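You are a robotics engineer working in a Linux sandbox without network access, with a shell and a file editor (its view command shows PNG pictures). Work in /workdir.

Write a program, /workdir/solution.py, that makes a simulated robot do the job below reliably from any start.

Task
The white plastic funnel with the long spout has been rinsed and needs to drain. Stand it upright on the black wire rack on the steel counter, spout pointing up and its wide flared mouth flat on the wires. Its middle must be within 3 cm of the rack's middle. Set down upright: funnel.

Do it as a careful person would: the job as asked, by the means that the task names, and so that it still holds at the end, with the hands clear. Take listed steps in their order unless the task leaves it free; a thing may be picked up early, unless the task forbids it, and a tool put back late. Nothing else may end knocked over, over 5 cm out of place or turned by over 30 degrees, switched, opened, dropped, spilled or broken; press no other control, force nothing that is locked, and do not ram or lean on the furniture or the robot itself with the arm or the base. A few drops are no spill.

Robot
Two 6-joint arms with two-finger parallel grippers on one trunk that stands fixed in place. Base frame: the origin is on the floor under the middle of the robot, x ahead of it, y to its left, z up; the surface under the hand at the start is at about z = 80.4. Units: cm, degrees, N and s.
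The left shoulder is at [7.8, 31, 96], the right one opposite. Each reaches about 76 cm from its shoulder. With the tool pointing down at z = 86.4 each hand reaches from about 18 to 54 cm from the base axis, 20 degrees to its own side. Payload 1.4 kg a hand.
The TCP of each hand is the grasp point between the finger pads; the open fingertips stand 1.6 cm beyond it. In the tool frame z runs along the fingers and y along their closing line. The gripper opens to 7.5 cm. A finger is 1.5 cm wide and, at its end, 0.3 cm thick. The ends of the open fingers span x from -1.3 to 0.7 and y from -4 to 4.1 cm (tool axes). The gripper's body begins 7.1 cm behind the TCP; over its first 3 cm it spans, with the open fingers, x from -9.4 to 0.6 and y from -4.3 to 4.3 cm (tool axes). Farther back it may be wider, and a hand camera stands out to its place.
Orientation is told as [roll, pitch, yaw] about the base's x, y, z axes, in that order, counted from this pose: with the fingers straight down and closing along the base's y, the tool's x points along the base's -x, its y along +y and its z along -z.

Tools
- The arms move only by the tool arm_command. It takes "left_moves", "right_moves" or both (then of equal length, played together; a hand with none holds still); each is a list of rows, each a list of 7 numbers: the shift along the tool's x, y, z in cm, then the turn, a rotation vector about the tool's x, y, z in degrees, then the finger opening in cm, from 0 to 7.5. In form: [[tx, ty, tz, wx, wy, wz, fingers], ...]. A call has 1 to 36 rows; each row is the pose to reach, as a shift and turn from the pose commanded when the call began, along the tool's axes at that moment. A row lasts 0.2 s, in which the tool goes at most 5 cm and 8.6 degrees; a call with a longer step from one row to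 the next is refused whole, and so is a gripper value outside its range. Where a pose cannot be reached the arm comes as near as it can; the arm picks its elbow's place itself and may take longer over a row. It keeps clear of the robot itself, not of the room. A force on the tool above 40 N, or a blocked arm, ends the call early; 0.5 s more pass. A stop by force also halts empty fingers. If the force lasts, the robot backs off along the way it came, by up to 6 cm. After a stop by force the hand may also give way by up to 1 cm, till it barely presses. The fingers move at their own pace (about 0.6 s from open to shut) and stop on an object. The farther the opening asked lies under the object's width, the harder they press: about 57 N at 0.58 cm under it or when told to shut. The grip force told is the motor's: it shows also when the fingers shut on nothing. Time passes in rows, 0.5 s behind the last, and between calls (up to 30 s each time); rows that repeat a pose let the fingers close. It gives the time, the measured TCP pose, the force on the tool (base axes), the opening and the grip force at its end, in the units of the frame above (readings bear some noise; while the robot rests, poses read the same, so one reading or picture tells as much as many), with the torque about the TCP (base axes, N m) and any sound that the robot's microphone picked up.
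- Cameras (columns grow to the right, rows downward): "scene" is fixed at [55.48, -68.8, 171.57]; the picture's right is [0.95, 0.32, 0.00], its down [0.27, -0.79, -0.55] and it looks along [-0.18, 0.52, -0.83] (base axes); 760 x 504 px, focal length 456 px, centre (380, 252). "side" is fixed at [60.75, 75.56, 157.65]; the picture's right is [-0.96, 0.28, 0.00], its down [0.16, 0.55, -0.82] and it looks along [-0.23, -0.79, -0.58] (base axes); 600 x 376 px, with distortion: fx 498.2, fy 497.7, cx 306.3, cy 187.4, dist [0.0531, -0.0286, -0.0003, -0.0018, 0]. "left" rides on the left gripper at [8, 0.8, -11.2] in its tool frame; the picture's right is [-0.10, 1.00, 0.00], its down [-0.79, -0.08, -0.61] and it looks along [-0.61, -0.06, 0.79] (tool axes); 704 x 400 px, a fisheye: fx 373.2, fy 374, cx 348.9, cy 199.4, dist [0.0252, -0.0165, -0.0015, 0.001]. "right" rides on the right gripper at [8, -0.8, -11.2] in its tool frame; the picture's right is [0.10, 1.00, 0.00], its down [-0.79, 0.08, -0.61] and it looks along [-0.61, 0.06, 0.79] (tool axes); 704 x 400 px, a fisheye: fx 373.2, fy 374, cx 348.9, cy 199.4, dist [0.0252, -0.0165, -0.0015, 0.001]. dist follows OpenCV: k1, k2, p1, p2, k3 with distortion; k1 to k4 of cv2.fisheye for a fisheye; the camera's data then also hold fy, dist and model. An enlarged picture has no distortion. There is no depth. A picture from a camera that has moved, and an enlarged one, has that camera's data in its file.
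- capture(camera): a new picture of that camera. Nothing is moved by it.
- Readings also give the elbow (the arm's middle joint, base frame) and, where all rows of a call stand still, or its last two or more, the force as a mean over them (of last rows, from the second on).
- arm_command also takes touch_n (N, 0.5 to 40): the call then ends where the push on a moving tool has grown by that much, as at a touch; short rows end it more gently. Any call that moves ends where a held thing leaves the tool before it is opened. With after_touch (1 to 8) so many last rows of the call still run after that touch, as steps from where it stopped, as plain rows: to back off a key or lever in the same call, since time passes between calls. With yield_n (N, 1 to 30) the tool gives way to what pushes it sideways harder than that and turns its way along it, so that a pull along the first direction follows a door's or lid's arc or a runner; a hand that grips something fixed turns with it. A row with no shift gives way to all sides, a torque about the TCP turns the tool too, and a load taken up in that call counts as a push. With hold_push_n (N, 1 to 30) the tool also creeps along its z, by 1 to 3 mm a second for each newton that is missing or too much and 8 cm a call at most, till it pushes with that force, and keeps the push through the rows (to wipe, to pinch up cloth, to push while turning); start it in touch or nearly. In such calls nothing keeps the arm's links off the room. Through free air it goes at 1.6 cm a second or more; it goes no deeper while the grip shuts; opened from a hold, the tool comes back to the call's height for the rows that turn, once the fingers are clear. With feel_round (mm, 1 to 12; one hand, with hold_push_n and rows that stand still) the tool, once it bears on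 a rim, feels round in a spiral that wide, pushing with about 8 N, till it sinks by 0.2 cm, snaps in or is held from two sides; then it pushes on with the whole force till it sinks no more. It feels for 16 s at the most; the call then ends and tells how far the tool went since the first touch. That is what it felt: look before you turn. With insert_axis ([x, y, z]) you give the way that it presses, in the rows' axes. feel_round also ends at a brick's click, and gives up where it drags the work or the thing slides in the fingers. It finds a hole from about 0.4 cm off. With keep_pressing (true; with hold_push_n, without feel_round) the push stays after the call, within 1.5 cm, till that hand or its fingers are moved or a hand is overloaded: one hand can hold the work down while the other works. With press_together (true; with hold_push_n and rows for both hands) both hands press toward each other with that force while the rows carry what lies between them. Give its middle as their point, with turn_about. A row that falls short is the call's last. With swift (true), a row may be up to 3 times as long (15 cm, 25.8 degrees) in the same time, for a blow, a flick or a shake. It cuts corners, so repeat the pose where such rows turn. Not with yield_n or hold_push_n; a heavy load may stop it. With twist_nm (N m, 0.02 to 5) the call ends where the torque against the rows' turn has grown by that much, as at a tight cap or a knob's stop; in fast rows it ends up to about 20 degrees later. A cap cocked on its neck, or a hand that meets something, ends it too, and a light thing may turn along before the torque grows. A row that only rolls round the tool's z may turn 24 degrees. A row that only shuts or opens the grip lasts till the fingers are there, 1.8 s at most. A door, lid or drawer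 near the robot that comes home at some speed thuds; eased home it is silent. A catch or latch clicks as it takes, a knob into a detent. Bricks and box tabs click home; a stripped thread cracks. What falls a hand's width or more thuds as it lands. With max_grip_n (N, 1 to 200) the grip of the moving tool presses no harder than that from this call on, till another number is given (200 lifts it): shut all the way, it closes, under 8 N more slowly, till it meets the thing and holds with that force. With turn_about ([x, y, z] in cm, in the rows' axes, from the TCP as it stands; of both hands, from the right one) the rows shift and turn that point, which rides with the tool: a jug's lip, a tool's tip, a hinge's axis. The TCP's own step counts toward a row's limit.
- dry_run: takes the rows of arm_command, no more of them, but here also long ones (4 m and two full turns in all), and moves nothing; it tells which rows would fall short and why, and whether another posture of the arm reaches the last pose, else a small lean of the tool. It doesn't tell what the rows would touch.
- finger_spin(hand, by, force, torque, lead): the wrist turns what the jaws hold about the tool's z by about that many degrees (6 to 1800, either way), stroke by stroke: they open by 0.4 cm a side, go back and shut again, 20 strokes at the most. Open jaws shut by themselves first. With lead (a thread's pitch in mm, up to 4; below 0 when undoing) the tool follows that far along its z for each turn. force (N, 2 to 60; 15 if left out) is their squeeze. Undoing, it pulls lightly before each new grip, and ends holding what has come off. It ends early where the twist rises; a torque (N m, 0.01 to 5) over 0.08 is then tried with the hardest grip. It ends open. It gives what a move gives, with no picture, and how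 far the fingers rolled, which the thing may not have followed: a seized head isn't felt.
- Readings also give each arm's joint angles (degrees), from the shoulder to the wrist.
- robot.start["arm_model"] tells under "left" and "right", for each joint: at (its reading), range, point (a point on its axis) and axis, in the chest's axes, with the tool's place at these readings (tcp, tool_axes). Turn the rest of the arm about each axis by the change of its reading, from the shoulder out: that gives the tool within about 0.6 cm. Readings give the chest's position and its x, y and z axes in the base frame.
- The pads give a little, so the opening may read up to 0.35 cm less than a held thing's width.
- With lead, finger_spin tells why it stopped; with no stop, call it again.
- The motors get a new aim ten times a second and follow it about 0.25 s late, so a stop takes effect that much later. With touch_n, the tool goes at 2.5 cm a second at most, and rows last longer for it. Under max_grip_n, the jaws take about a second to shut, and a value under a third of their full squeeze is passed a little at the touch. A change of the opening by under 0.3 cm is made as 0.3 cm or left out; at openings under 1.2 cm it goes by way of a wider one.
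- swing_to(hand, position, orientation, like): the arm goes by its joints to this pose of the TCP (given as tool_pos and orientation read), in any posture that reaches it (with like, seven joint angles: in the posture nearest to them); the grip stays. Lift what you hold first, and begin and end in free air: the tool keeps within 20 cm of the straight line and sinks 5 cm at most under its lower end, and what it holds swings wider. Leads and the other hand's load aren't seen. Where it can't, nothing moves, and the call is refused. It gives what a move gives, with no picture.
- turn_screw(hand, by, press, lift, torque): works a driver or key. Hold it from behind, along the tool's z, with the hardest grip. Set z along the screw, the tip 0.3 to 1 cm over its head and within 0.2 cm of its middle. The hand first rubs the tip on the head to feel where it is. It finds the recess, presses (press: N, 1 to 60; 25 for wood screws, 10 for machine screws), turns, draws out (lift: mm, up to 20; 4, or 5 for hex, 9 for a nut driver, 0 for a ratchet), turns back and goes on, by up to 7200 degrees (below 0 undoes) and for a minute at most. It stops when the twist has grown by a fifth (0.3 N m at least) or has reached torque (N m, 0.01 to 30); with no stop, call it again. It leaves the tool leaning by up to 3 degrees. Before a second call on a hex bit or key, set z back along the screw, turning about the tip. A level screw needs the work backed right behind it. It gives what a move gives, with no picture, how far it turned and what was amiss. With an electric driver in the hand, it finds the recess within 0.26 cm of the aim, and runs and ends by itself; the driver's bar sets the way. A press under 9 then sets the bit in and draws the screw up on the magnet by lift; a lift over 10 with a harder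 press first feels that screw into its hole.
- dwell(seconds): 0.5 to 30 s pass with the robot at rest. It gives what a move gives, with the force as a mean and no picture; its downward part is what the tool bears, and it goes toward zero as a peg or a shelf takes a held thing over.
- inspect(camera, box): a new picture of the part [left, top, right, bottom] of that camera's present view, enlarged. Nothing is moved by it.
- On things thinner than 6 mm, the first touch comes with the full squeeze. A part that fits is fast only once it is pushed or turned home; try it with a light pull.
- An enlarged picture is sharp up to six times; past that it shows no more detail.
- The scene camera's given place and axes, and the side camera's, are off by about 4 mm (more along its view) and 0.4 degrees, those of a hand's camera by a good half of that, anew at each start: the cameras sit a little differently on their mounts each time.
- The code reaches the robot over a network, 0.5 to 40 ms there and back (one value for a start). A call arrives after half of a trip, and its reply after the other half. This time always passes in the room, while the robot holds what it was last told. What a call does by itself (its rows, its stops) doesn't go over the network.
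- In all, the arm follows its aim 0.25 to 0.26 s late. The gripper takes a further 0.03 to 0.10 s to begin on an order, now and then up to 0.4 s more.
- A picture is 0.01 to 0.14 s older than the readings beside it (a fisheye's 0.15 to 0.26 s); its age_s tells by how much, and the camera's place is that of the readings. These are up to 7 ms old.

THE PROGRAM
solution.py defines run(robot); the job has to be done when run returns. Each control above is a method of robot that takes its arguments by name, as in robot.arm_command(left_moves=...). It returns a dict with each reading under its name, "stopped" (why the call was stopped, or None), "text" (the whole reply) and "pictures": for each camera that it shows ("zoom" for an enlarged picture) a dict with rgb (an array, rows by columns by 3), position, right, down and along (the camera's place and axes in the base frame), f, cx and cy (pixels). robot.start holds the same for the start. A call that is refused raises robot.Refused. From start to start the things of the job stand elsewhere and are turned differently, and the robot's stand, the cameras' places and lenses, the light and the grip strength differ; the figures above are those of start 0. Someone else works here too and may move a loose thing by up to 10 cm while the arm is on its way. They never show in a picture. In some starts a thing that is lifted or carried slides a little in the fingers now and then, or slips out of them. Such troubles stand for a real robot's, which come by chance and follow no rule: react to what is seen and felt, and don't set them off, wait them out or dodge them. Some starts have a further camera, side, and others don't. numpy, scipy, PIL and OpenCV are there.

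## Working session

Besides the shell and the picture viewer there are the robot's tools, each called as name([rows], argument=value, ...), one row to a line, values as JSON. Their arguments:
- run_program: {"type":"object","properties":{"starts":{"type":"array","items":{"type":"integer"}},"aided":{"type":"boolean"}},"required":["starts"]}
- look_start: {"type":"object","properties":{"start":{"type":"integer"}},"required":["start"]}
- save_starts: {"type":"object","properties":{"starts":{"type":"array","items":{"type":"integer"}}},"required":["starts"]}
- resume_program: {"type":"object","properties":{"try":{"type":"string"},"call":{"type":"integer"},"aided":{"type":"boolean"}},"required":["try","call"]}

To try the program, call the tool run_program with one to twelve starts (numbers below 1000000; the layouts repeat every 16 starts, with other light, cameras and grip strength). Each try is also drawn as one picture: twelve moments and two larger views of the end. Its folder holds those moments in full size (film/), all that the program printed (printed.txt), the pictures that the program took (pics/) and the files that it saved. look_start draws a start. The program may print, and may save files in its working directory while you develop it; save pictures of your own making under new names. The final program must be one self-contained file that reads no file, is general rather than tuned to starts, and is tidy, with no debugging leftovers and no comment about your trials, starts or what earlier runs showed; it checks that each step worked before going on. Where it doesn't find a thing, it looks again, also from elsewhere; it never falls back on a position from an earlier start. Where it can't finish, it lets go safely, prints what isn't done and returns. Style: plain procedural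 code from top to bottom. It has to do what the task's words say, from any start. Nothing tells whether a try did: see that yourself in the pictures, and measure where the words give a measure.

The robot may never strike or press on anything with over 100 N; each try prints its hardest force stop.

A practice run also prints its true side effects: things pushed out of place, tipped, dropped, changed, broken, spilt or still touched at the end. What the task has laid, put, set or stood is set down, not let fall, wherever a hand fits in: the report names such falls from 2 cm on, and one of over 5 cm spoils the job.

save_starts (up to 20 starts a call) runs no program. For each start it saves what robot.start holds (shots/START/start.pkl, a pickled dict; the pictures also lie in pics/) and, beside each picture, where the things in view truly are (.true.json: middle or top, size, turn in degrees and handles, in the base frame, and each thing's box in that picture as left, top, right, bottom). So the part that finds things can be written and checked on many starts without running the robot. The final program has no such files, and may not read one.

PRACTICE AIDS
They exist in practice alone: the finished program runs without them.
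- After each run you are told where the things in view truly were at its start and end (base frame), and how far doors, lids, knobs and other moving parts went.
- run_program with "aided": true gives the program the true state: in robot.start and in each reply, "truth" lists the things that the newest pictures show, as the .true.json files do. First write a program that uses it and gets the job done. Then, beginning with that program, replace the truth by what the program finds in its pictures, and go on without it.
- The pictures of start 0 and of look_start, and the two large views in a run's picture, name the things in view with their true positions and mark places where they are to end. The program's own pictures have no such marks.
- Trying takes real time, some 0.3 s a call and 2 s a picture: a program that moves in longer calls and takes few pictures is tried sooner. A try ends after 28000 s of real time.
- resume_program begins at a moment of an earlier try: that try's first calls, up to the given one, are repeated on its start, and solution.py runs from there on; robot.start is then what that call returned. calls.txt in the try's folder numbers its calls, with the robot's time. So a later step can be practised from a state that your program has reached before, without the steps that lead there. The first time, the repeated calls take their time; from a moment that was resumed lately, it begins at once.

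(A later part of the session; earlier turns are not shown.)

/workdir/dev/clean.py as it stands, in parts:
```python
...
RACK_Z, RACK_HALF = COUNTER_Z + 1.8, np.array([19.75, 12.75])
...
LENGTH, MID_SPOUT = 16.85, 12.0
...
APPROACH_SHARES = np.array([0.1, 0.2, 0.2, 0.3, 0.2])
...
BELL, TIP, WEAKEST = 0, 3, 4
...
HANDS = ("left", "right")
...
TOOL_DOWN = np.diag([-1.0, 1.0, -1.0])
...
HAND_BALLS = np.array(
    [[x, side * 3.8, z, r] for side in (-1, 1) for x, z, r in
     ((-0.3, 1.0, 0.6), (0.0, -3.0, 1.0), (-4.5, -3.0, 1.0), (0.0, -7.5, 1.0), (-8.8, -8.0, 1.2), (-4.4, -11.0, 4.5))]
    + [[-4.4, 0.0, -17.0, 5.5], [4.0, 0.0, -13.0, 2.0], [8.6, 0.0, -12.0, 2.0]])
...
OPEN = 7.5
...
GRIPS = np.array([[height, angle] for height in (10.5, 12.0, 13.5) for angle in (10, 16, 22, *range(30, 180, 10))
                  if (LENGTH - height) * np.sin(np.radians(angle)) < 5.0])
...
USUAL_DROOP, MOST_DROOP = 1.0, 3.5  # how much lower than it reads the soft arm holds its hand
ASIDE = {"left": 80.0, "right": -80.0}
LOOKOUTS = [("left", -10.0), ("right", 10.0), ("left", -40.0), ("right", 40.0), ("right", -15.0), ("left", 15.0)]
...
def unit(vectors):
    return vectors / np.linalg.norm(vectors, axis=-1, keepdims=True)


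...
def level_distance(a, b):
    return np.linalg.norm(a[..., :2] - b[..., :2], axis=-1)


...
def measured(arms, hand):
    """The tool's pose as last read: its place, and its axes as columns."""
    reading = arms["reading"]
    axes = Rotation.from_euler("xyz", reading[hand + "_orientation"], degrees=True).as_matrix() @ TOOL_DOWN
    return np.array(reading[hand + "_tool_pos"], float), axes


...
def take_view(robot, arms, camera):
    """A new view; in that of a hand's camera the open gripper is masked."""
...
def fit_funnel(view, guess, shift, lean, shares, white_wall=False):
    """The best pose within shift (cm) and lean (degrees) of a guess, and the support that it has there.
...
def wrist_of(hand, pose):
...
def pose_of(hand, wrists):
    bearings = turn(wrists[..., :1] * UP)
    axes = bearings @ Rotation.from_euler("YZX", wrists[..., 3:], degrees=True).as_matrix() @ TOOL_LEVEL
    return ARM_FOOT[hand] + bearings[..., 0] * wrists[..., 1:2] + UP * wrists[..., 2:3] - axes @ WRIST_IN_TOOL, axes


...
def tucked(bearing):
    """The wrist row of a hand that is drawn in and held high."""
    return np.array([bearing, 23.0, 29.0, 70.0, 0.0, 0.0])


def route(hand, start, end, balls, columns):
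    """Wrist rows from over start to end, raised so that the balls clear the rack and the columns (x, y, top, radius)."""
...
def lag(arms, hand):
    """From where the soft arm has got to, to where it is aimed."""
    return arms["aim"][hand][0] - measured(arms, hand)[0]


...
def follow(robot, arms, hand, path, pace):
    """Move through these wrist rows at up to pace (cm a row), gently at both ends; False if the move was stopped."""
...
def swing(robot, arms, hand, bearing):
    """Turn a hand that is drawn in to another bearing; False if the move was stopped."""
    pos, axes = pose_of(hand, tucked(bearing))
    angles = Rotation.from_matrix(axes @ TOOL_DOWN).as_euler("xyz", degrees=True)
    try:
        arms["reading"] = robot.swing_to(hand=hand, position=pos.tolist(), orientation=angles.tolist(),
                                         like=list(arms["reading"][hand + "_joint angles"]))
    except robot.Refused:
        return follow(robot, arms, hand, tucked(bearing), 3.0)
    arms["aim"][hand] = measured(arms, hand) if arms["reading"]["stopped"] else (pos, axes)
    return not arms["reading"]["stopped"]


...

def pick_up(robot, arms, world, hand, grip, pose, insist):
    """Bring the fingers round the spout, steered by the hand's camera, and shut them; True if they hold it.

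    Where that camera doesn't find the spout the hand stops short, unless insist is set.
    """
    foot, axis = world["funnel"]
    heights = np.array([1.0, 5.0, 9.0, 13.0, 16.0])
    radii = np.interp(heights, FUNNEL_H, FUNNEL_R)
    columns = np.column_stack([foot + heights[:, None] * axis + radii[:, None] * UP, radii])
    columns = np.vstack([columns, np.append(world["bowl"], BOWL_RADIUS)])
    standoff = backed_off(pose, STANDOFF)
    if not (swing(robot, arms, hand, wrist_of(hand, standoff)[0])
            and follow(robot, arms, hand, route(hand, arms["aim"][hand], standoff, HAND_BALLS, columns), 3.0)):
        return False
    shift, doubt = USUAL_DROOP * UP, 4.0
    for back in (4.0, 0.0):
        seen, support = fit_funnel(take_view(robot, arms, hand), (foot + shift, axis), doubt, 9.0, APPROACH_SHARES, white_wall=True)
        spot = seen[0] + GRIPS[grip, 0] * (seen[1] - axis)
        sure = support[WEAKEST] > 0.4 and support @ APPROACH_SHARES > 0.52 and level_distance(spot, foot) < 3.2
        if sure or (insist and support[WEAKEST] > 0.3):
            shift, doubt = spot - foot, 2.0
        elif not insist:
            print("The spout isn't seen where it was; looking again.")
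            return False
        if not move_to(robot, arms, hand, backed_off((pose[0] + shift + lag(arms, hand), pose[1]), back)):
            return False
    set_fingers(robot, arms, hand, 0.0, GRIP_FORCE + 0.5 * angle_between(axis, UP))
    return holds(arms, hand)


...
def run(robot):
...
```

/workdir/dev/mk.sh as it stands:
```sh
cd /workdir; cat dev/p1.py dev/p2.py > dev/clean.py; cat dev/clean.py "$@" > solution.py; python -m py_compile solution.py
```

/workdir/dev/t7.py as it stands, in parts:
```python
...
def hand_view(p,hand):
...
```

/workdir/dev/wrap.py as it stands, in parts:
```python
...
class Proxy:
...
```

```bash
cd /workdir && cp dev/p1.py dev/p1_e.py && cp dev/p2.py dev/p2_e.py && python - <<'E'
def sub(pairs):
    for a,b in pairs:
        n=0
        for path in ('dev/p1.py','dev/p2.py'):
            s=open(path).read()
            if a in s:
                assert s.count(a)==1,(a,s.count(a)); open(path,'w').write(s.replace(a,b)); n+=1
        assert n==1,a
sub([
('ASIDE = {"left": 80.0, "right": -80.0}','ASIDE = {"left": 120.0, "right": -120.0}'),
('''    pos, axes = pose_of(hand, tucked(bearing))
    angles = Rotation.from_matrix(axes @ TOOL_DOWN).as_euler("xyz", degrees=True)
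    try:
        arms["reading"] = robot.swing_to(hand=hand, position=pos.tolist(), orientation=angles.tolist(),
                                         like=list(arms["reading"][hand + "_joint angles"]))
    except robot.Refused:
        return follow(robot, arms, hand, tucked(bearing), 3.0)
    arms["aim"][hand] = measured(arms, hand) if arms["reading"]["stopped"] else (pos, axes)
    return not arms["reading"]["stopped"]
''','''    return follow(robot, arms, hand, tucked(bearing), 4.0)
'''),
('''def pick_up(robot, arms, world, hand, grip, pose, insist):''',
'''def sight_spout(view, guess, doubt):
    """The funnel near a guess in a hand's view, the support of its weakest part, and whether it shows beyond doubt.

    The shading on a spout that stands much nearer can pass for the outline, so a nearer pose has to fit clearly worse.
    """
    nearer = guess[0] + 6.5 * unit((view["eye"] - guess[0]) * [1, 1, 0]), guess[1]
    (seen, support), (_, rival) = (fit_funnel(view, pose, doubt, 9.0, APPROACH_SHARES, white_wall=True) for pose in (guess, nearer))
    return seen, support[WEAKEST], support[WEAKEST] > 0.4 and support @ APPROACH_SHARES > max(rival @ APPROACH_SHARES + 0.1, 0.52)


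def pick_up(robot, arms, world, hand, grip, pose, insist):'''),
('''        seen, support = fit_funnel(take_view(robot, arms, hand), (foot + shift, axis), doubt, 9.0, APPROACH_SHARES, white_wall=True)
        spot = seen[0] + GRIPS[grip, 0] * (seen[1] - axis)
        sure = support[WEAKEST] > 0.4 and support @ APPROACH_SHARES > 0.52 and level_distance(spot, foot) < 3.2
        if sure or (insist and support[WEAKEST] > 0.3):
''','''        seen, weakest, sure = sight_spout(take_view(robot, arms, hand), (foot + shift, axis), doubt)
        spot = seen[0] + GRIPS[grip, 0] * (seen[1] - axis)
        if (sure and level_distance(spot, foot) < 3.2) or (insist and weakest > 0.3):
'''),
])
E
sh dev/mk.sh; cat > dev/t19.py <<'E'
import sys,pickle,glob
sys.path.insert(0,'dev')
from clean import *
from t7 import hand_view
from multiprocessing import Pool
cv2.setNumThreads(1)
def work(case):
    name,f=case
    v=hand_view(f['pic'],f['camera']);g=f['guess'];d=f['args'][0]
    q=f['result'][1]
    r=fit_funnel(v,(g[0]+6.5*unit((v['eye']-g[0])*[1,1,0]),g[1]),d,9.0,APPROACH_SHARES,True)[1]
    return d,round(float((q-r)@APPROACH_SHARES),2),name
if __name__=='__main__':
  cases=[(f"{run[5:]} {f['pic']['n']}",f) for pat in sys.argv[1:] for run in sorted(glob.glob('runs/'+pat)) for f in pickle.load(open(run+'/fits.pkl','rb')) if f['camera'] in HANDS and f['result'][1][4]>0.4]
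  R=Pool(2).map(work,cases)
  for d in (4,2): print(d,sorted(r[1] for r in R if r[0]==d),[r for r in R if r[0]==d and r[1]<0.12])
E
python dev/t19.py '016*' '017*' '018*' '019*' '023*' '026*' '027*'
```

```text
4 [0.01, 0.03, 0.08, 0.08, 0.09, 0.09, 0.1, 0.11, 0.11, 0.11, 0.12, 0.13, 0.13, 0.17, 0.19, 0.19, 0.2, 0.2, 0.2, 0.21, 0.22, 0.22, 0.22, 0.22, 0.24, 0.24, 0.24, 0.24, 0.25, 0.26, 0.26, 0.26, 0.27, 0.27, 0.28, 0.29, 0.3, 0.3, 0.3, 0.31, 0.31, 0.31, 0.32, 0.32, 0.34, 0.34, 0.34, 0.34, 0.34, 0.35, 0.36, 0.38, 0.38, 0.4, 0.42, 0.44, 0.47, 0.5, 0.5, 0.58] [(4.0, 0.08, '016_start54 11'), (4.0, 0.11, '017_start47 11'), (4.0, 0.11, '019_start121 36'), (4.0, 0.03, '023_start123 81'), (4.0, 0.1, '023_start124 56'), (4.0, 0.01, '023_start124 74'), (4.0, 0.09, '026_start309 43'), (4.0, 0.08, '027_start309 38'), (4.0, 0.09, '027_start309 54'), (4.0, 0.11, '027_start309 86')]
2 [-0.25, -0.25, -0.22, -0.21, -0.18, -0.16, -0.16, -0.16, -0.15, -0.14, -0.14, -0.14, -0.14, -0.13, -0.13, -0.13, -0.13, -0.12, -0.11, -0.1, -0.1, -0.1, -0.09, -0.09, -0.09, -0.09, -0.09, -0.09, -0.08, -0.08, -0.07, -0.06, -0.06, -0.06, -0.06, -0.06, -0.06, -0.06, -0.05, -0.05, -0.05, -0.05, -0.05, -0.04, -0.04, -0.04, -0.04, -0.04, -0.04, -0.04, -0.03, -0.02, -0.01, -0.01, -0.01, 0.0, -0.0, 0.0, 0.0, 0.01, 0.01, 0.01, 0.01, 0.01, 0.01, 0.02, 0.02, 0.02, 0.02, 0.02, 0.02, 0.03, 0.03, 0.03, 0.03, 0.03, 0.03, 0.04, 0.04, 0.04, 0.04, 0.05, 0.05, 0.05, 0.05, 0.05, 0.05, 0.06, 0.06, 0.06, 0.07, 0.07, 0.07, 0.07, 0.08, 0.08, 0.08, 0.08, 0.09, 0.09, 0.09, 0.09, 0.09, 0.1, 0.1, 0.1, 0.1, 0.1, 0.1, 0.11, 0.11, 0.11, 0.11, 0.11, 0.11, 0.12, 0.12, 0.12, 0.13, 0.13, 0.13, 0.13, 0.13, 0.14, 0.14, 0.14, 0.15, 0.15, 0.15, 0.15, 0.15, 0.16, 0.17, 0.17, 0.17, 0.18, 0.18, 0.18, 0.2, 0.2, 0.2, 0.21, 0.21, 0.21, 0.22, 0.23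, 0.23, 0.24, 0.24, 0.24, 0.25, 0.26, 0.27, 0.27, 0.28, 0.28, 0.29, 0.3, 0.3, 0.31, 0.34, 0.34, 0.35, 0.36, 0.36, 0.37, 0.39, 0.39, 0.39, 0.4, 0.4, 0.41, 0.43, 0.43, 0.44, 0.44, 0.45, 0.45, 0.46, 0.46, 0.46, 0.46, 0.46, 0.46, 0.46, 0.47, 0.47, 0.48, 0.49, 0.49, 0.5, 0.5, 0.5, 0.51, 0.52, 0.53, 0.53, 0.53, 0.53, 0.53, 0.55, 0.56, 0.56, 0.57, 0.57, 0.57, 0.59, 0.59, 0.6, 0.6, 0.61, 0.61, 0.61, 0.62, 0.63, 0.63, 0.65, 0.66, 0.66, 0.67] [(2.0, 0.07, '018_start110 35'), (2.0, 0.1, '018_start110 41'), (2.0, 0.05, '019_start118 41'), (2.0, -0.18, '019_start118 41'), (2.0, -0.04, '019_start118 44'), (2.0, 0.08, '019_start118 47'), (2.0, -0.09, '019_start118 50'), (2.0, -0.04, '019_start118 50'), (2.0, -0.09, '023_start122 6'), (2.0, -0.16, '023_start122 18'), (2.0, -0.01, '023_start122 18'), (2.0, -0.09, '023_start122 24'), (2.0, 0.11, '023_start122 27'), (2.0, 0.09, '023_start122 27'), (2.0, 0.09, '023_start123 6'), (2.0, 0.04, '023_start123 6'), (2.0, 0.1, '023_start123 6'), (2.0, -0.11, '023_start123 6'), (2.0, -0.13, '023_start123 12'), (2.0, -0.09, '023_start123 12'), (2.0, 0.1, '023_start123 15'), (2.0, 0.07, '023_start123 15'), (2.0, 0.0, '023_start123 15'), (2.0, 0.11, '023_start123 15'), (2.0, -0.16, '023_start123 15'), (2.0, 0.06, '023_start123 21'), (2.0, 0.04, '023_start123 31'), (2.0, 0.09, '023_start123 31'), (2.0, 0.11, '023_start123 31'), (2.0, 0.05, '023_start123 40'), (2.0, -0.05, '023_start123 40'), (2.0, -0.06, '023_start123 40'), (2.0, -0.15, '023_start123 40'), (2.0, 0.01, '023_start123 40'), (2.0, 0.05, '023_start123 40'), (2.0, 0.08, '023_start123 46'), (2.0, 0.11, '023_start123 46'), (2.0, 0.04, '023_start123 74'), (2.0, -0.0, '023_start123 74'), (2.0, -0.05, '023_start123 74'), (2.0, 0.1, '023_start123 74'), (2.0, -0.1, '023_start123 74'), (2.0, 0.02, '023_start123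 74'), (2.0, 0.0, '023_start123 77'), (2.0, 0.02, '023_start123 77'), (2.0, 0.03, '023_start123 102'), (2.0, 0.07, '023_start123 102'), (2.0, -0.05, '023_start123 102'), (2.0, 0.01, '023_start123 102'), (2.0, 0.08, '023_start124 6'), (2.0, 0.02, '023_start124 6'), (2.0, 0.03, '023_start124 6'), (2.0, 0.1, '023_start124 6'), (2.0, 0.03, '023_start124 6'), (2.0, 0.03, '023_start124 6'), (2.0, -0.07, '023_start124 9'), (2.0, -0.13, '023_start124 9'), (2.0, -0.14, '023_start124 9'), (2.0, -0.22, '023_start124 9'), (2.0, 0.03, '023_start124 9'), (2.0, 0.09, '023_start124 19'), (2.0, 0.11, '023_start124 19'), (2.0, 0.08, '023_start124 19'), (2.0, 0.04, '023_start124 19'), (2.0, -0.16, '023_start124 22'), (2.0, -0.14, '023_start124 22'), (2.0, -0.13, '023_start124 22'), (2.0, -0.21, '023_start124 22'), (2.0, -0.03, '023_start124 22'), (2.0, 0.02, '023_start124 36'), (2.0, -0.06, '023_start124 39'), (2.0, 0.06, '023_start124 39'), (2.0, -0.09, '023_start124 39'), (2.0, -0.05, '023_start124 39'), (2.0, -0.25, '023_start124 39'), (2.0, -0.06, '023_start124 39'), (2.0, 0.09, '023_start124 49'), (2.0, -0.08, '023_start124 52'), (2.0, 0.07, '023_start124 52'), (2.0, -0.13, '023_start124 52'), (2.0, -0.09, '023_start124 52'), (2.0, -0.25, '023_start124 52'), (2.0, -0.1, '023_start124 52'), (2.0, 0.05, '023_start124 67'), (2.0, 0.06, '023_start124 67'), (2.0, 0.05, '023_start124 67'), (2.0, 0.02, '023_start124 67'), (2.0, -0.06, '023_start124 70'), (2.0, -0.1, '023_start124 70'), (2.0, -0.04, '023_start124 70'), (2.0, -0.01, '023_start124 70'), (2.0, -0.14, '023_start124 70'), (2.0, 0.0, '023_start124 93'), (2.0, 0.01, '023_start124 93'), (2.0, 0.11, '023_start124 93'), (2.0, -0.06, '023_start124 93'), (2.0, 0.1, '023_start124 96'), (2.0, 0.05, '023_start124 96'), (2.0, -0.04, '023_start124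 96'), (2.0, -0.05, '023_start124 96'), (2.0, -0.04, '023_start125 9'), (2.0, -0.06, '023_start125 9'), (2.0, 0.01, '023_start125 9'), (2.0, 0.03, '023_start125 9'), (2.0, -0.14, '023_start125 9'), (2.0, -0.02, '023_start125 22'), (2.0, -0.12, '023_start125 22'), (2.0, -0.06, '023_start125 47'), (2.0, 0.01, '023_start125 47'), (2.0, -0.01, '023_start125 47'), (2.0, 0.02, '023_start125 47'), (2.0, -0.08, '023_start125 69'), (2.0, -0.04, '023_start125 69'), (2.0, -0.04, '023_start125 69'), (2.0, 0.01, '023_start125 69')]
```

```bash
cd /workdir && sed -i 's/rival @ APPROACH_SHARES + 0.1, 0.52/rival @ APPROACH_SHARES + 0.07, 0.52/' dev/p2.py && cat > dev/hide.py <<'E'
def prelude(robot):
    return Proxy(robot, hide=('side',))
E
sh dev/mk.sh dev/wrap.py dev/hide.py; grep -n "def swing" -A4 solution.py; grep -n "0.07, 0.52" solution.py
```

```text
505:def swing(robot, arms, hand, bearing):
506-    """Turn a hand that is drawn in to another bearing; False if the move was stopped."""
507-    return follow(robot, arms, hand, tucked(bearing), 4.0)
508-
509-
642:    return seen, support[WEAKEST], support[WEAKEST] > 0.4 and support @ APPROACH_SHARES > max(rival @ APPROACH_SHARES + 0.07, 0.52)
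```

run_program(starts=[320,325,319,231,220,6], aided=true)

```text
start 320: the program ran to its end; ended at 79 s after 37 calls; force stops 0; side effects: none; picture: runs/036_start320/film.png
truly, at the start (base frame, cm): stuffing funnel middle [47.0, 18.0, 90.0], turned -90.0 degrees; cooling rack middle [46.9, -26.4, 81.3], turned 73.0 degrees; steel mixing bowl middle [47.0, 18.0, 84.9], turned -90.0 degrees
truly, at the end (base frame, cm): stuffing funnel middle [47.0, -26.1, 90.7], turned -134.0 degrees; cooling rack middle [46.9, -26.4, 81.3], turned 73.0 degrees
Done: the funnel stands on its mouth in the middle of the rack.

start 325: the program ran to its end; ended at 155 s after 71 calls; force stops 0; side effects: none; picture: runs/036_start325/film.png
truly, at the start (base frame, cm): stuffing funnel middle [57.0, 23.0, 90.0], turned -90.0 degrees; cooling rack middle [62.0, -19.8, 81.3], turned 19.0 degrees; steel mixing bowl middle [57.0, 23.0, 84.9], turned -90.0 degrees
truly, at the end (base frame, cm): stuffing funnel middle [62.8, -19.6, 90.7], turned -122.0 degrees; cooling rack middle [62.0, -19.8, 81.3], turned 19.0 degrees
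The spout isn't seen where it was; looking again.
Done: the funnel stands on its mouth in the middle of the rack.

start 319: the program crashed; ended at 118 s after 53 calls; force stops 0; side effects: cooling rack is still touched; picture: runs/036_start319/film.png
truly, at the start (base frame, cm): stuffing funnel middle [62.0, 28.0, 90.0], turned -90.0 degrees; cooling rack middle [70.1, -13.5, 81.3], turned 165.0 degrees
truly, at the end (base frame, cm): stuffing funnel middle [63.3, -10.8, 90.7], turned -122.0 degrees; cooling rack middle [72.2, -15.3, 81.3], turned 166.0 degrees; steel mixing bowl middle [64.2, 27.9, 84.9], turned -66.0 degrees
The spout isn't seen where it was; looking again.
Traceback (most recent call last):
  File "solution.py", line 874, in run
    real_run(prelude(robot))
    ~~~~~~~~^^^^^^^^^^^^^^^^
  File "solution.py", line 797, in run
    trouble = stand_funnel_on_rack(robot, arms)
  File "solution.py", line 781, in stand_funnel_on_rack
    if pick_up(robot, arms, world, hand, grip, pose, insist=unmoved):
       ~~~~~~~^^^^^^^^^^^^^^^^^^^^^^^^^^^^^^^^^^^^^^^^^^^^^^^^^^^^^^
  File "solution.py", line 838, in outer
    r = inner(*a, **k); after(r, *a, **k); return r
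  File "solution.py", line 661, in pick_up
    seen, weakest, sure = sight_spout(take_view(robot, arms, hand), (foot + shift, axis), doubt)
                          ~~~~~~~~~~~^^^^^^^^^^^^^^^^^^^^^^^^^^^^^^^^^^^^^^^^^^^^^^^^^^^^^^^^^^^
  File "solution.py", line 641, in sight_spout
    (seen, support), (_, rival) = (fit_funnel(view, pose, doubt, 9.0, APPROACH_SHARES, white_wall=True) for pose in (guess, nearer))
    ^^^^^^^^^^^^^^^^^^^^^^^^^^^
  File "solution.py", line 641, in <genexpr>
    (seen, support), (_, rival) = (fit_funnel(view, pose, doubt, 9.0, APPROACH_SHARES, white_wall=True) for pose in (guess, nearer))
                                   ~~~~~~~~~~^^^^^^^^^^^^^^^^^^^^^^^^^^^^^^^^^^^^^^^^^^^^^^^^^^^^^^^^^^
  File "solution.py", line 838, in outer
    r = inner(*a, **k); after(r, *a, **k); return r
  File "solution.py", line 368, in fit_funnel
    lines = outline(row)
  File "solution.py", line 345, in outline
    members = (parts == np.arange(4)[:, None]) & (sample(view, view["clear"], points[None]) > 0.9)
                                                  ~~~~~~^^^^^^^^^^^^^^^^^^^^^^^^^^^^^^^^^^^
  File "solution.py", line 129, in sample
    return cv2.remap(image, project(view, points), None, cv2.INTER_LINEAR)
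           ~~~~~~~~~^^^^^^^^^^^^^^^^^^^^^^^^^^^^^^^^^^^^^^^^^^^^^^^^^^^^^^
cv2.error: OpenCV(4.12.0) /io/opencv/modules/imgproc/src/imgwarp.cpp:1703: error: (-215:Assertion failed) !_map1.empty() in function 'remap'

start 231: the program ran to its end; ended at 270 s after 43 calls; force stops 0; side effects: steel bowl was pushed out of place; picture: runs/036_start231/film.png
truly, at the start (base frame, cm): stuffing funnel middle [47.0, 23.0, 90.0], turned -90.0 degrees; cooling rack middle [58.1, -18.3, 81.3], turned 137.0 degrees; steel mixing bowl middle [47.0, 23.0, 84.9], turned -90.0 degrees
truly, at the end (base frame, cm): stuffing funnel middle [52.9, 26.9, 89.9], turned -105.0 degrees; cooling rack middle [58.1, -18.3, 81.3], turned 137.0 degrees; bench scraper middle [46.8, -52.8, 81.6], turned 176.0 degrees
The spout isn't seen where it was; looking again.
Not done: the funnel isn't seen standing in the middle of the rack, as the funnel or the rack can't be found.

start 220: the program ran to its end; ended at 81 s after 38 calls; force stops 0; side effects: none; picture: runs/036_start220/film.png
truly, at the start (base frame, cm): stuffing funnel middle [57.0, 18.0, 90.0], turned -90.0 degrees; cooling rack middle [50.7, -25.5, 81.3], turned 96.0 degrees; steel mixing bowl middle [57.0, 18.0, 84.9], turned -90.0 degrees
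truly, at the end (base frame, cm): stuffing funnel middle [51.9, -25.5, 90.7], turned -129.0 degrees; cooling rack middle [50.7, -25.5, 81.3], turned 96.0 degrees
Done: the funnel stands on its mouth in the middle of the rack.

start 6: the program ran to its end; ended at 130 s after 63 calls; force stops 0; side effects: none; picture: runs/036_start6/film.png
truly, at the start (base frame, cm): stuffing funnel middle [67.0, 13.0, 90.0], turned -90.0 degrees; cooling rack middle [60.4, -30.8, 81.3], turned 85.0 degrees; steel mixing bowl middle [67.0, 13.0, 84.9], turned -90.0 degrees
truly, at the end (base frame, cm): stuffing funnel middle [61.0, -30.7, 90.7], turned -123.0 degrees; cooling rack middle [60.4, -30.8, 81.3], turned 85.0 degrees
Done: the funnel stands on its mouth in the middle of the rack.
```

```bash
cd /workdir && for s in 319 231; do echo == $s; grep -v "   rack\|step \|carry" runs/036_start$s/log.txt | cut -c1-230 | head -36; done
```

```text
== 319
   8.4    TEXT 3 w 2 (row 2: joint 4 at its end (1 is at the shoulder); short by 0.7 cm and 0.0 degrees) right joints allow a turn about the tool's z of: [70.0, -30.0] chest position: [-0.0, 0.02, 96.01] chest axes: [[1.0, 0.0, 0.
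   9.8    TEXT 4  4 (row 4: joint 4 at its end (1 is at the shoulder); short by 0.7 cm and 2.0 degrees) right joints allow a turn about the tool's z of: [70.0, -170.0] chest position: [-0.0, 0.02, 96.01] chest axes: [[1.0, 0.0, 0.
   9.8    fit 7 zoom moved [ 0.22  0.35 -0.18] lean 0 err [ 0.24 -0.17 -0.18] tilt 0/0 [0.71 0.83 0.99 0.94 0.83] 0.85
   9.8    fit 8 zoom moved [ 0.2  -0.24  0.39] lean 3 err [-25.6  -46.71   0.39] tilt 3/0 [0.27 0.71 0.8  0.13 0.13] 0.36
   9.8 SURVEY foot [62.16 28.25 81.5 ] axis [-0.    0.01  1.  ] rack [ 70.26 -13.53  82.2  165.16] bowl [62.16 27.75] off 42.56 true 42.28 true bowl []
   9.8 PLAN ('left', array([10.5, 16. ]), array([-2., 42.,  5., 16., -0., -0.]))
  21.7    fit 11 left moved [-0.62 -0.56 -0.11] lean 2 err [-0.53 -0.34  0.89] tilt 2/0 [0.05 0.72 1.   0.83 0.72] 0.74
  21.7    fit 11 left moved [-0.03 -0.02 -2.94] lean 7 err [-5.99  0.57 -1.92] tilt 7/0 [0.   0.76 0.5  0.46 0.46] 0.49
  25.8    fit 13 left moved [0.11 0.01 0.1 ] lean 1 err [-0.44 -0.28  0.99] tilt 1/0 [0.07 0.8  0.99 0.92 0.8 ] 0.80
  25.8    fit 13 left moved [-0.2  -1.19 -2.33] lean 5 err [-7.48 -0.8  -1.43] tilt 5/0 [0.   0.03 0.88 0.2  0.03] 0.25
  32.9 PICK_UP True at [62.06 27.75 93.  ] lag [-0.1   0.08  0.33] w 3.7 true [62.  27.8 90. ] 2
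  32.9    place (array([61.6 , -8.53, 82.2 ]), 'off 10.0')
  46.0 CARRY True at [61.19 -8.83 97.68] lag [-0.08  0.28  0.05] w 3.7 true [61.4 -8.5 94.4] 3
  46.0    fit 23 zoom moved [ 0.11 -0.09 -0.56] lean 3 err [ 0.33  0.03 -0.27] tilt 3/3 [0.9  0.93 0.59 0.91 0.59] 0.89
  46.0    place (array([61.6 , -8.55, 82.2 ]), 'off 10.0')
  53.3 SET_DOWN True at [61.22 -9.15 94.03] lag [ 0.07 -0.09  0.38] w 3.7 true [61.4 -9.  90.8] 1
  69.1 LET_GO True at [ -6.28  51.44 107.99] lag [-0.    0.17  0.14] w 7.5 true [61.5 -9.  90.7] 0
  69.1    fit 35 zoom moved [ 0.08 -0.12 -0.22] lean 1 err [ 0.1   0.35 -0.92] tilt 1/0 [0.83 0.81 0.93 0.93 0.81] 0.87
  69.1    fit 36 zoom moved [ 0.56 -0.32  1.17] lean 2 err [-24.45 -10.22   0.47] tilt 2/0 [0.28 0.81 0.72 0.11 0.11] 0.36
  69.1 SURVEY foot [61.68 -8.79 82.2 ] axis [-0.01  0.01  1.  ] rack [ 70.26 -13.53  82.2  165.15] bowl [62.16 27.75] off 9.80 true 9.71 true bowl [([61.9, 28.0, 84.9], None, -90.0, 0)]
  69.1 PLAN ('right', array([10.5, 16. ]), array([21., 45.,  5., 16., -0., -0.]))
  74.7    TEXT 37 10 (row 10: joint 4 at its end (1 is at the shoulder); short by 2.2 cm and 5.0 degrees) right joints allow a turn about the tool's z of: [90.0, -10.0] chest position: [-0.0, 0.02, 96.01] chest axes: [[1.0, 0.0, 0
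  78.6    fit 39 right moved [ 0. -0. -0.] lean 0 err [0.13 0.27 1.  ] tilt 1/0 [0. 0. 0. 0. 0.] 0.00
  78.6    fit 39 right moved [ 0.   -0.   -0.01] lean 0 err [-5.47  3.56  0.99] tilt 1/0 [0. 0. 0. 0. 0.] 0.00
  78.6 PICK_UP False at [38.74 19.15 85.17] lag [-15.14  30.79  -9.88] w 7.5 true [61.5 -9.  90.7] 0
  91.3    TEXT 43 1 (row 11: joint 4 at its end (1 is at the shoulder); short by 1.1 cm and 3.0 degrees) right joints allow a turn about the tool's z of: [40.0, -150.0] chest position: [-0.0, 0.02, 96.01] chest axes: [[1.0, 0.0, 0
  91.3 LET_GO True at [ 25.09 -15.29 102.47] lag [31.37 35.98 -5.38] w 7.5 true [61.5 -9.  90.7] 0
  91.3    fit 46 zoom moved [ 0.08 -0.11 -0.26] lean 1 err [ 0.09  0.37 -0.96] tilt 1/0 [0.83 0.8  0.92 0.94 0.8 ] 0.86
  91.3    fit 47 zoom moved [ 0.1  -0.02  0.37] lean 2 err [-24.85  -9.91  -0.32] tilt 2/0 [0.29 0.72 0.76 0.15 0.15] 0.37
  91.3 SURVEY foot [61.68 -8.81 82.2 ] axis [-0.    0.01  1.  ] rack [ 70.26 -13.53  82.2  165.16] bowl [62.16 27.75] off 9.80 true 9.71 true bowl [([61.9, 28.0, 84.9], None, -90.0, 0)]
  91.3 PLAN ('right', array([10.5, 16. ]), array([21., 45.,  5., 16., -0., -0.]))
  97.5    TEXT 48 13 (row 13: joint 4 at its end (1 is at the shoulder); short by 2.4 cm and 5.0 degrees) right joints allow a turn about the tool's z of: [90.0, -10.0] chest position: [-0.0, 0.02, 96.01] chest axes: [[1.0, 0.0, 0
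 101.4    fit 50 right moved [ 0. -0. -0.] lean 0 err [0.14 0.26 1.  ] tilt 1/0 [0. 0. 0. 0. 0.] 0.00
 101.4    fit 50 right moved [-0. -0.  0.] lean 0 err [-5.23  3.93  1.  ] tilt 1/0 [0. 0. 0. 0. 0.] 0.00
 118.0    fit 53 right moved [ 0.    0.14 -0.86] lean 2 err [-1.61  2.33  0.14] tilt 2/0 [0.11 0.   0.   0.   0.  ] 0.01
== 231
   8.2    TEXT 3 ow 2 (row 2: joint 4 at its end (1 is at the shoulder); short by 1.1 cm and 0.0 degrees) right joints allow a turn about the tool's z of: [70.0, -20.0] chest position: [0.0, 0.01, 96.02] chest axes: [[1.0, 0.0, 0.
   9.7    TEXT 4 ow 5 (row 5: joint 4 at its end (1 is at the shoulder); short by 1.7 cm and 4.0 degrees) right joints allow a turn about the tool's z of: [70.0, -30.0] chest position: [0.0, 0.01, 96.02] chest axes: [[1.0, 0.0, 0.
   9.7    fit 7 zoom moved [ 0.08  0.05 -0.04] lean 2 err [-1.45 -3.58 -0.04] tilt 2/0 [0.24 0.91 0.76 0.91 0.76] 0.67
   9.7    fit 8 zoom moved [ 1.24 -0.28  0.25] lean 7 err [32.79 30.3   0.27] tilt 7/0 [0.14 0.14 0.91 0.03 0.03] 0.21
   9.7 SURVEY foot [46.   20.73 81.5 ] axis [0.01 0.04 1.  ] rack [ 56.9  -20.25  82.2  137.1 ] bowl [46.   20.73] off 42.41 true 42.77 true bowl [([47.0, 23.0, 84.9], None, -90.0, 0)]
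   9.7 PLAN ('right', array([10.5, 22. ]), array([52., 52.,  7., 24., -1., -1.]))
  14.9    TEXT 9  10 (row 10: joint 4 at its end (1 is at the shoulder); short by 1.9 cm and 4.0 degrees) right joints allow a turn about the tool's z of: [80.0, -10.0] chest position: [0.0, 0.01, 96.02] chest axes: [[1.0, 0.0, 0.
  19.3    fit 11 right moved [-0.12  0.52  1.29] lean 4 err [-7.02 -5.08  2.38] tilt 2/9 [0.43 0.   0.   0.   0.  ] 0.04
  19.3    fit 11 right moved [ 0.22 -0.35  2.01] lean 1 err [-11.68 -10.15   3.1 ] tilt 1/9 [0.55 0.   0.   0.   0.  ] 0.05
  19.3 PICK_UP False at [46.69 18.58 83.09] lag [  5.53   3.59 -12.39] w 7.49 true [52.9 26.9 89.9] 9
  31.7    TEXT 15 11 (row 11: joint 4 at its end (1 is at the shoulder); short by 1.0 cm and 2.0 degrees) right joints allow a turn about the tool's z of: [60.0, -170.0] chest position: [0.0, 0.01, 96.02] chest axes: [[1.0, 0.0, 0
  31.7 LET_GO True at [ 25.42 -13.61 102.26] lag [31.7  37.66 -5.59] w 7.49 true [52.9 26.9 89.9] 9
  31.7    fit 18 zoom moved [-0.19  0.03 -2.32] lean 12 err [-0.03  1.6  -2.14] tilt 12/9 [0.17 0.76 0.73 0.57 0.57] 0.50
  31.7    fit 19 zoom moved [ 0.47  0.15 -2.79] lean 14 err [-10.67  -8.43  -2.58] tilt 14/9 [0.13 0.23 0.73 0.2  0.2 ] 0.26
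  31.7    fit 20 zoom moved [-1.16 -0.33  0.93] lean 3 err [18.48 31.91 -4.29] tilt 102/9 [0.41 0.07 0.69 0.14 0.07] 0.28
  31.7    fit 21 zoom moved [ 0.12 -0.3   1.29] lean 14 err [ -3.65 -10.57   1.69] tilt 32/9 [0.29 0.73 0.96 0.13 0.13] 0.39
  31.7    fit 22 zoom moved [ 0.35  0.73 -1.03] lean 11 err [-1.55 -3.22 -0.09] tilt 9/9 [0.41 0.78 0.77 0.56 0.56] 0.58
  31.7    fit 23 zoom moved [0.04 0.2  0.02] lean 1 err [-1.46 -3.   -0.09] tilt 61/9 [0.29 0.87 0.65 0.64 0.64] 0.57
  31.7    fit 24 zoom moved [0.28 0.14 0.12] lean 2 err [10.97  3.52 -2.35] tilt 78/9 [0.4  0.04 0.05 0.04 0.04] 0.15
  31.7    fit 25 zoom moved [-0.23 -0.49 -0.44] lean 6 err [-2.52 -6.95  1.03] tilt 36/9 [0.37 0.76 0.62 0.52 0.52] 0.53
  77.5    fit 27 left moved [ 1.33 -0.41 -1.51] lean 7 err [-0.2   0.87 -1.38] tilt 7/9 [0.51 0.92 0.   0.85 0.  ] 0.50
  77.5    fit 27 left moved [-1.72  0.24  0.79] lean 14 err [30.66 -0.72  1.  ] tilt 14/9 [ 0.25  0.62 -0.13  0.86 -0.13] 0.35
  77.5    fit 27 left moved [ 0.89 -0.04 -0.8 ] lean 0 err [ 3.29  0.44 -6.11] tilt 100/9 [0.17 0.96 0.63 0.26 0.26] 0.40
  77.5    fit 27 left moved [-0.55  1.   -0.91] lean 14 err [-6.   -0.23 -1.68] tilt 47/9 [0.12 0.16 0.88 0.28 0.16] 0.29
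  77.5    fit 27 left moved [-1.29  0.44  0.16] lean 1 err [28.43 -5.46  1.19] tilt 16/9 [ 0.11 -0.01  0.78  0.93 -0.01] 0.38
  77.5    fit 27 left moved [0.06 0.07 0.74] lean 14 err [ 1.69  0.39 -2.45] tilt 66/9 [0.29 0.88 0.44 0.79 0.44] 0.55
  77.5    fit 27 left moved [ 1.22 -0.28 -1.53] lean 8 err [-0.11  0.44 -1.32] tilt 67/9 [0.37 0.8  0.44 0.85 0.44] 0.58
  77.5    fit 27 left moved [ 0.44  0.15 -0.48] lean 10 err [-1.74  0.67  0.98] tilt 36/9 [0.41 0.63 0.   0.09 0.  ] 0.24
 110.5    TEXT 29  12 (row 12: joint 4 at its end (1 is at the shoulder); short by 3.4 cm and 8.0 degrees) right joints allow a turn about the tool's z of: [90.0, -10.0] chest position: [0.0, 0.01, 96.02] chest axes: [[1.0, 0.0, 0
 113.6    TEXT 31 13 (row 13: joint 4 at its end (1 is at the shoulder); short by 3.6 cm and 8.0 degrees) right joints allow a turn about the tool's z of: [20.0, -140.0] chest position: [0.0, 0.01, 96.02] chest axes: [[1.0, 0.0, 0
 113.6    fit 30 right moved [ 0.3  -0.68  0.53] lean 8 err [-0.03 -0.91  0.67] tilt 8/9 [0.48 0.   0.   0.   0.  ] 0.14
 113.6    fit 30 right moved [-0.65 -0.3   0.17] lean 6 err [5.29 5.87 0.28] tilt 6/9 [0.29 0.   0.   0.   0.  ] 0.09
 113.6    fit 30 right moved [ 0.87 -1.14 -0.51] lean 7 err [-8.77 -5.89 -0.88] tilt 56/9 [0.07 0.98 0.96 0.49 0.49] 0.51
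 113.6    fit 30 right moved [0.   0.02 0.89] lean 9 err [-4.96  0.66  1.23] tilt 69/9 [0.26 0.5  0.68 0.39 0.39] 0.41
 113.6    fit 30 right moved [ 0.05 -0.04 -0.09] lean 6 err [-10.7  -28.84   0.92] tilt 48/9 [0.13 0.6  0.27 0.51 0.27] 0.34
 113.6    fit 30 right moved [ 0.54 -0.64 -1.33] lean 7 err [ -7.03 -35.2   -1.71] tilt 56/9 [0.58 0.   0.   0.   0.  ] 0.17
```

View /workdir/runs/036_start319/film.png

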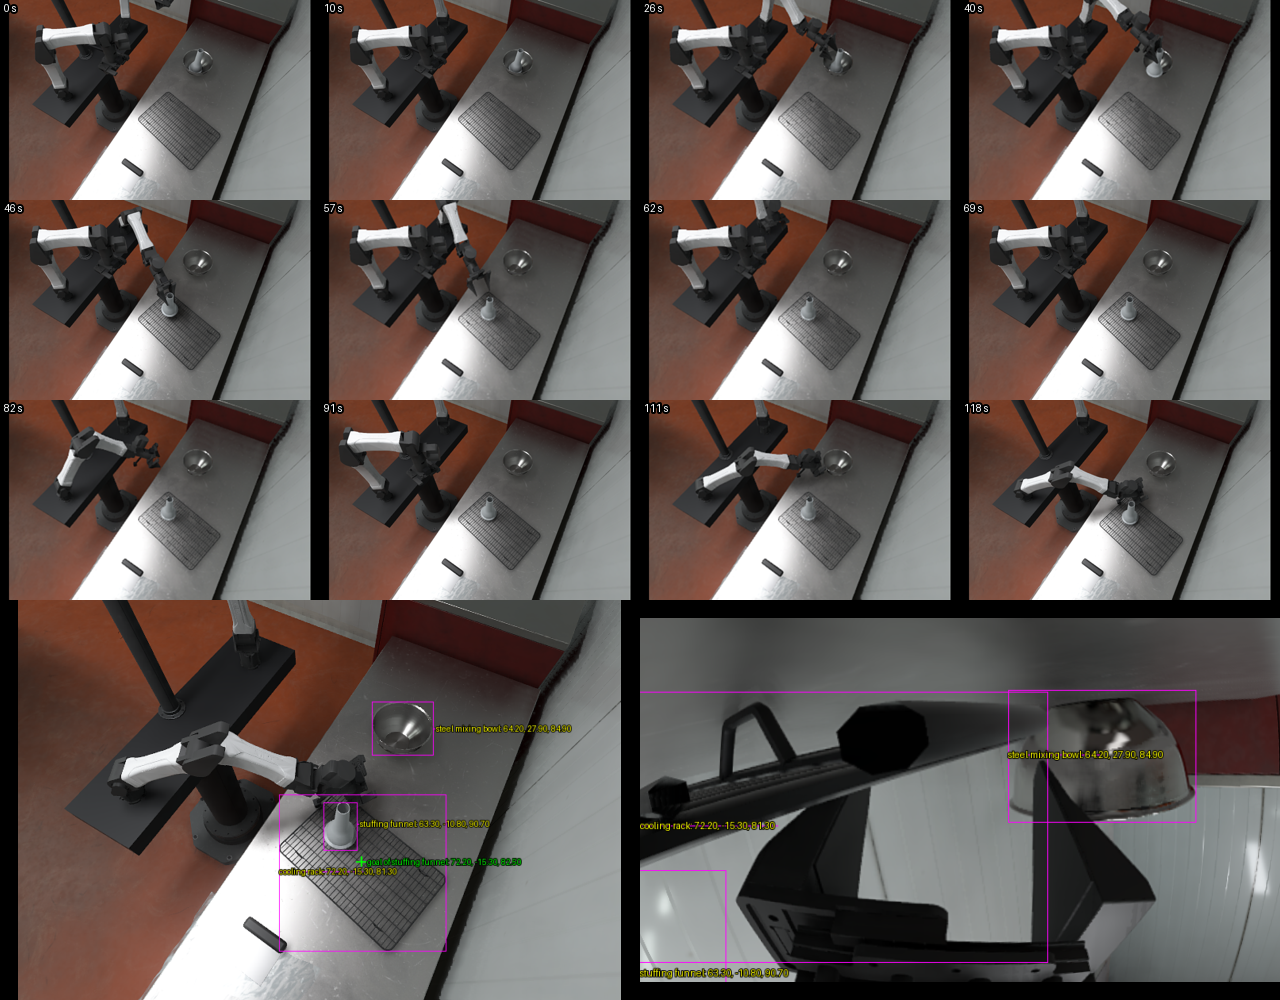

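View /workdir/runs/036_start231/film.png

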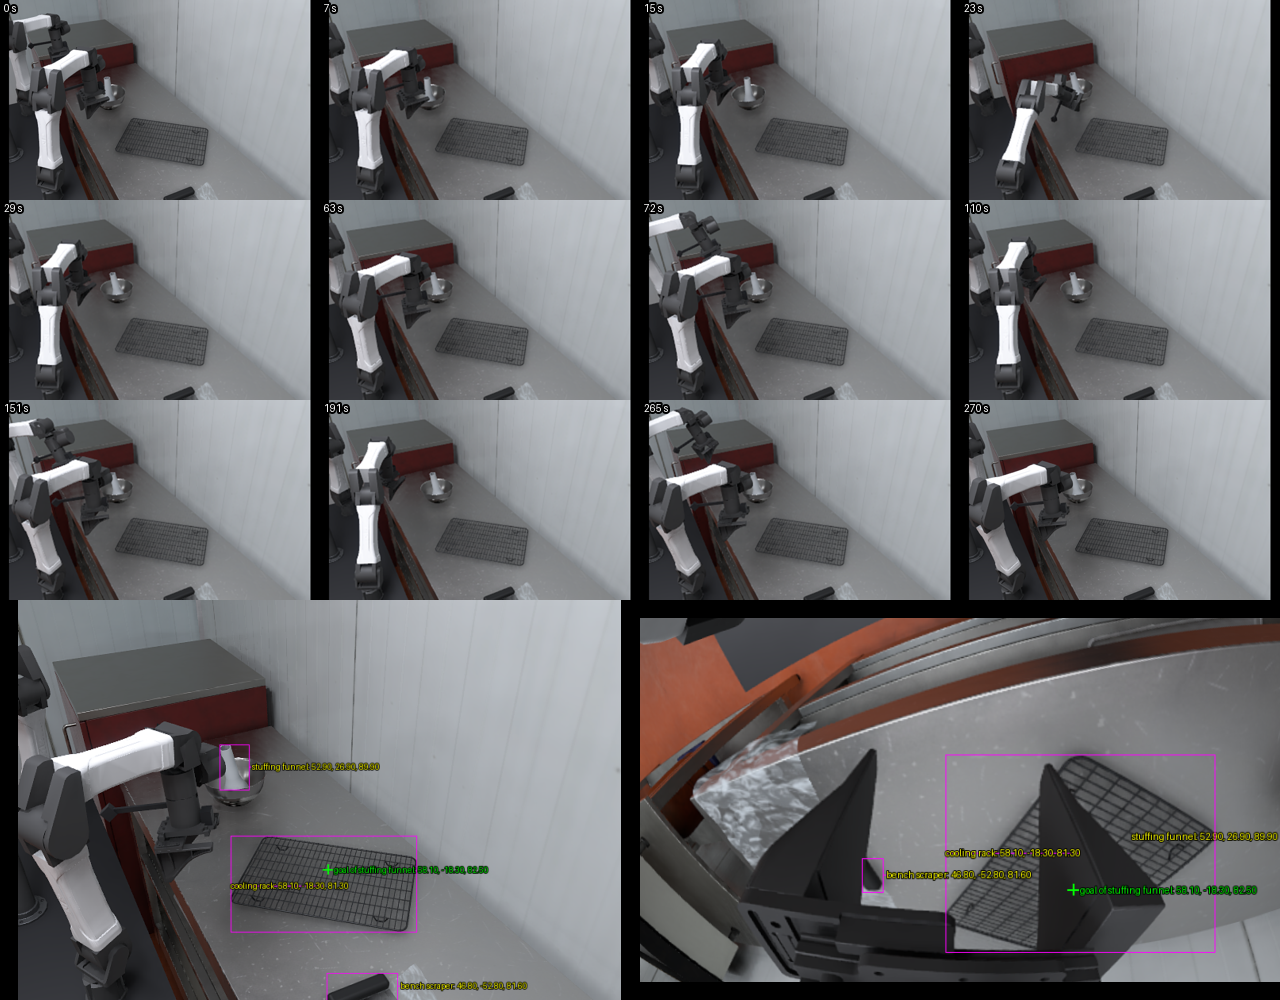

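```bash
cd /workdir && (cat dev/clean.py; cat <<'E'


def run(robot):
    arms = {"reading": robot.start, "opening": dict.fromkeys(HANDS, OPEN)}
    arms["aim"] = {hand: measured(arms, hand) for hand in HANDS}
    hand = 'right'
    start = arms['aim'][hand]
    print(wrist_of(hand, start), robot.start['right_joint angles'])
    everything = np.array([[0.0, 0.0, RACK_Z + LENGTH - 1.0, np.inf]])
    path = route(hand, start, pose_of(hand, tucked(wrist_of(hand, start)[0])), HAND_BALLS, everything)
    print(path.round(1))
    print(follow(robot, arms, hand, path, 3.5))
    print({k: v for k, v in arms['reading'].items() if k not in ('pictures', 'text')}); print(arms['reading']['text'])
    print(lag(arms, hand))
E
) > solution.py; grep -l "TEXT" runs/0[012]*/log.txt | wc -l; grep -h "TEXT" runs/01[2-9]*/log.txt runs/02*/log.txt | cut -c1-150 | awk '{print $3}' | sort -n | uniq -c | head -20; grep -H "TEXT" runs/01[2-9]*/log.txt runs/02*/log.txt | grep -v "TEXT [13] " | cut -c1-190
```

```text
42
      1 1
     31 3
      1 62
      1 63
runs/019_start112/log.txt: 131.1    TEXT 62 row 7 (row 7: joint 4 at its end (1 is at the shoulder); short by 0.8 cm and 2.0 degrees) right joints allow a turn about the tool's z of: [40.0, 
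runs/019_start112/log.txt: 131.8    TEXT 63 row 1 (row 1: joint 4 at its end (1 is at the shoulder); short by 0.5 cm and 2.0 degrees) right joints allow a turn about the tool's z of: [40.0, 
```

run_program(starts=[319], aided=true)

```text
start 319: the program ran to its end; ended at 1 s after 1 calls; force stops 0; side effects: none; picture: runs/037_start319/film.png
truly, at the start (base frame, cm): stuffing funnel middle [62.0, 28.0, 90.0], turned -90.0 degrees; cooling rack middle [70.1, -13.5, 81.3], turned 165.0 degrees
truly, at the end (base frame, cm): stuffing funnel middle [62.0, 28.0, 90.0], turned -90.0 degrees; cooling rack middle [70.1, -13.5, 81.3], turned 165.0 degrees
.1 25.9 27.1 76.3 -0.1 13.1]
 [41.1 25.5 27.4 75.4 -0.1 11.2]
 [41.1 25.1 27.6 74.5 -0.1  9.3]
 [41.1 24.7 27.9 73.6 -0.   7.5]
 [41.1 24.2 28.2 72.7 -0.   5.6]
 [41.1 23.8 28.5 71.8 -0.   3.7]
 [41.1 23.4 28.7 70.9 -0.   1.9]
 [41.1 23.  29.  70.   0.  -0. ]
 [41.1 23.  29.  70.   0.  -0. ]]
True
{'stopped': None, 'clock': 1.0, 'left_tool_pos': [24.43, 48.42, 102.19], 'left_orientation': [0.6, 0.0, 0.1], 'left_wrist_force': [0.2, 0.2, 0.1], 'left_moment': [-0.01, -0.03, 0.02], 'left_grip_width': 7.5, 'left_gripper_force': 0.0, 'left_joint angles': [-38.6, 4.9, 0.0, 89.9, 84.8, 90.5, -38.5], 'left_elbow': [9.3, 32.68, 122.29], 'right_tool_pos': [25.79, -8.94, 102.84], 'right_orientation': [-0.1, -0.3, 0.3], 'right_wrist_force': [-0.3, -0.7, 0.3], 'right_moment': [-0.01, 0.02, -0.02], 'right_grip_width': 7.5, 'right_gripper_force': 0.1, 'right_joint angles': [41.2, 11.6, 0.0, 80.6, 87.6, 90.3, 40.9], 'right_elbow': [11.49, -25.19, 121.91], 'right hand out of reach, approached as far as the arm can': 'row 2 (row 2: joint 4 at its end (1 is at the shoulder); short by 0.7 cm and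 0.0 degrees)', "right joints allow a turn about the tool's z of": [70.0, -30.0], 'chest position': [-0.0, 0.02, 96.01], 'chest axes': [[1.0, 0.0, 0.0], [0.0, 1.0, 0.0], [0.0, 0.0, 1.0]], 'truth': [{'name': 'stuffing funnel', 'centre': [62.0, 28.0, 90.0], 'size': [9.4, 9.4, 17.0], 'yaw': -90.0, 'tilt': 0, 'foot_top_z': [81.5, 98.5]}, {'name': 'cooling rack', 'centre': [70.1, -13.5, 81.3], 'size': [40.0, 26.0, 1.8], 'yaw': 165.0, 'tilt': 0, 'foot_top_z': [80.4, 82.2]}]}
clock: 1.0
left_tool_pos: [24.43, 48.42, 102.19]
left_orientation: [0.6, 0.0, 0.1]
left_wrist_force: [0.2, 0.2, 0.1]
left_moment: [-0.01, -0.03, 0.02]
left_grip_width: 7.5
left_gripper_force: 0.0
left_joint angles: [-38.6, 4.9, 0.0, 89.9, 84.8, 90.5, -38.5]
left_elbow: [9.3, 32.68, 122.29]
right_tool_pos: [25.79, -8.94, 102.84]
right_orientation: [-0.1, -0.3, 0.3]
right_wrist_force: [-0.3, -0.7, 0.3]
right_moment: [-0.01, 0.02, -0.02]
right_grip_width: 7.5
right_gripper_force: 0.1
right_joint angles: [41.2, 11.6, 0.0, 80.6, 87.6, 90.3, 40.9]
right_elbow: [11.49, -25.19, 121.91]
right hand out of reach, approached as far as the arm can: row 2 (row 2: joint 4 at its end (1 is at the shoulder); short by 0.7 cm and 0.0 degrees)
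right joints allow a turn about the tool's z of: [70.0, -30.0]
chest position: [-0.0, 0.02, 96.01]
chest axes: [[1.0, 0.0, 0.0], [0.0, 1.0, 0.0], [0.0, 0.0, 1.0]]
[-1.29080777 -4.90534462  5.00922923]
```

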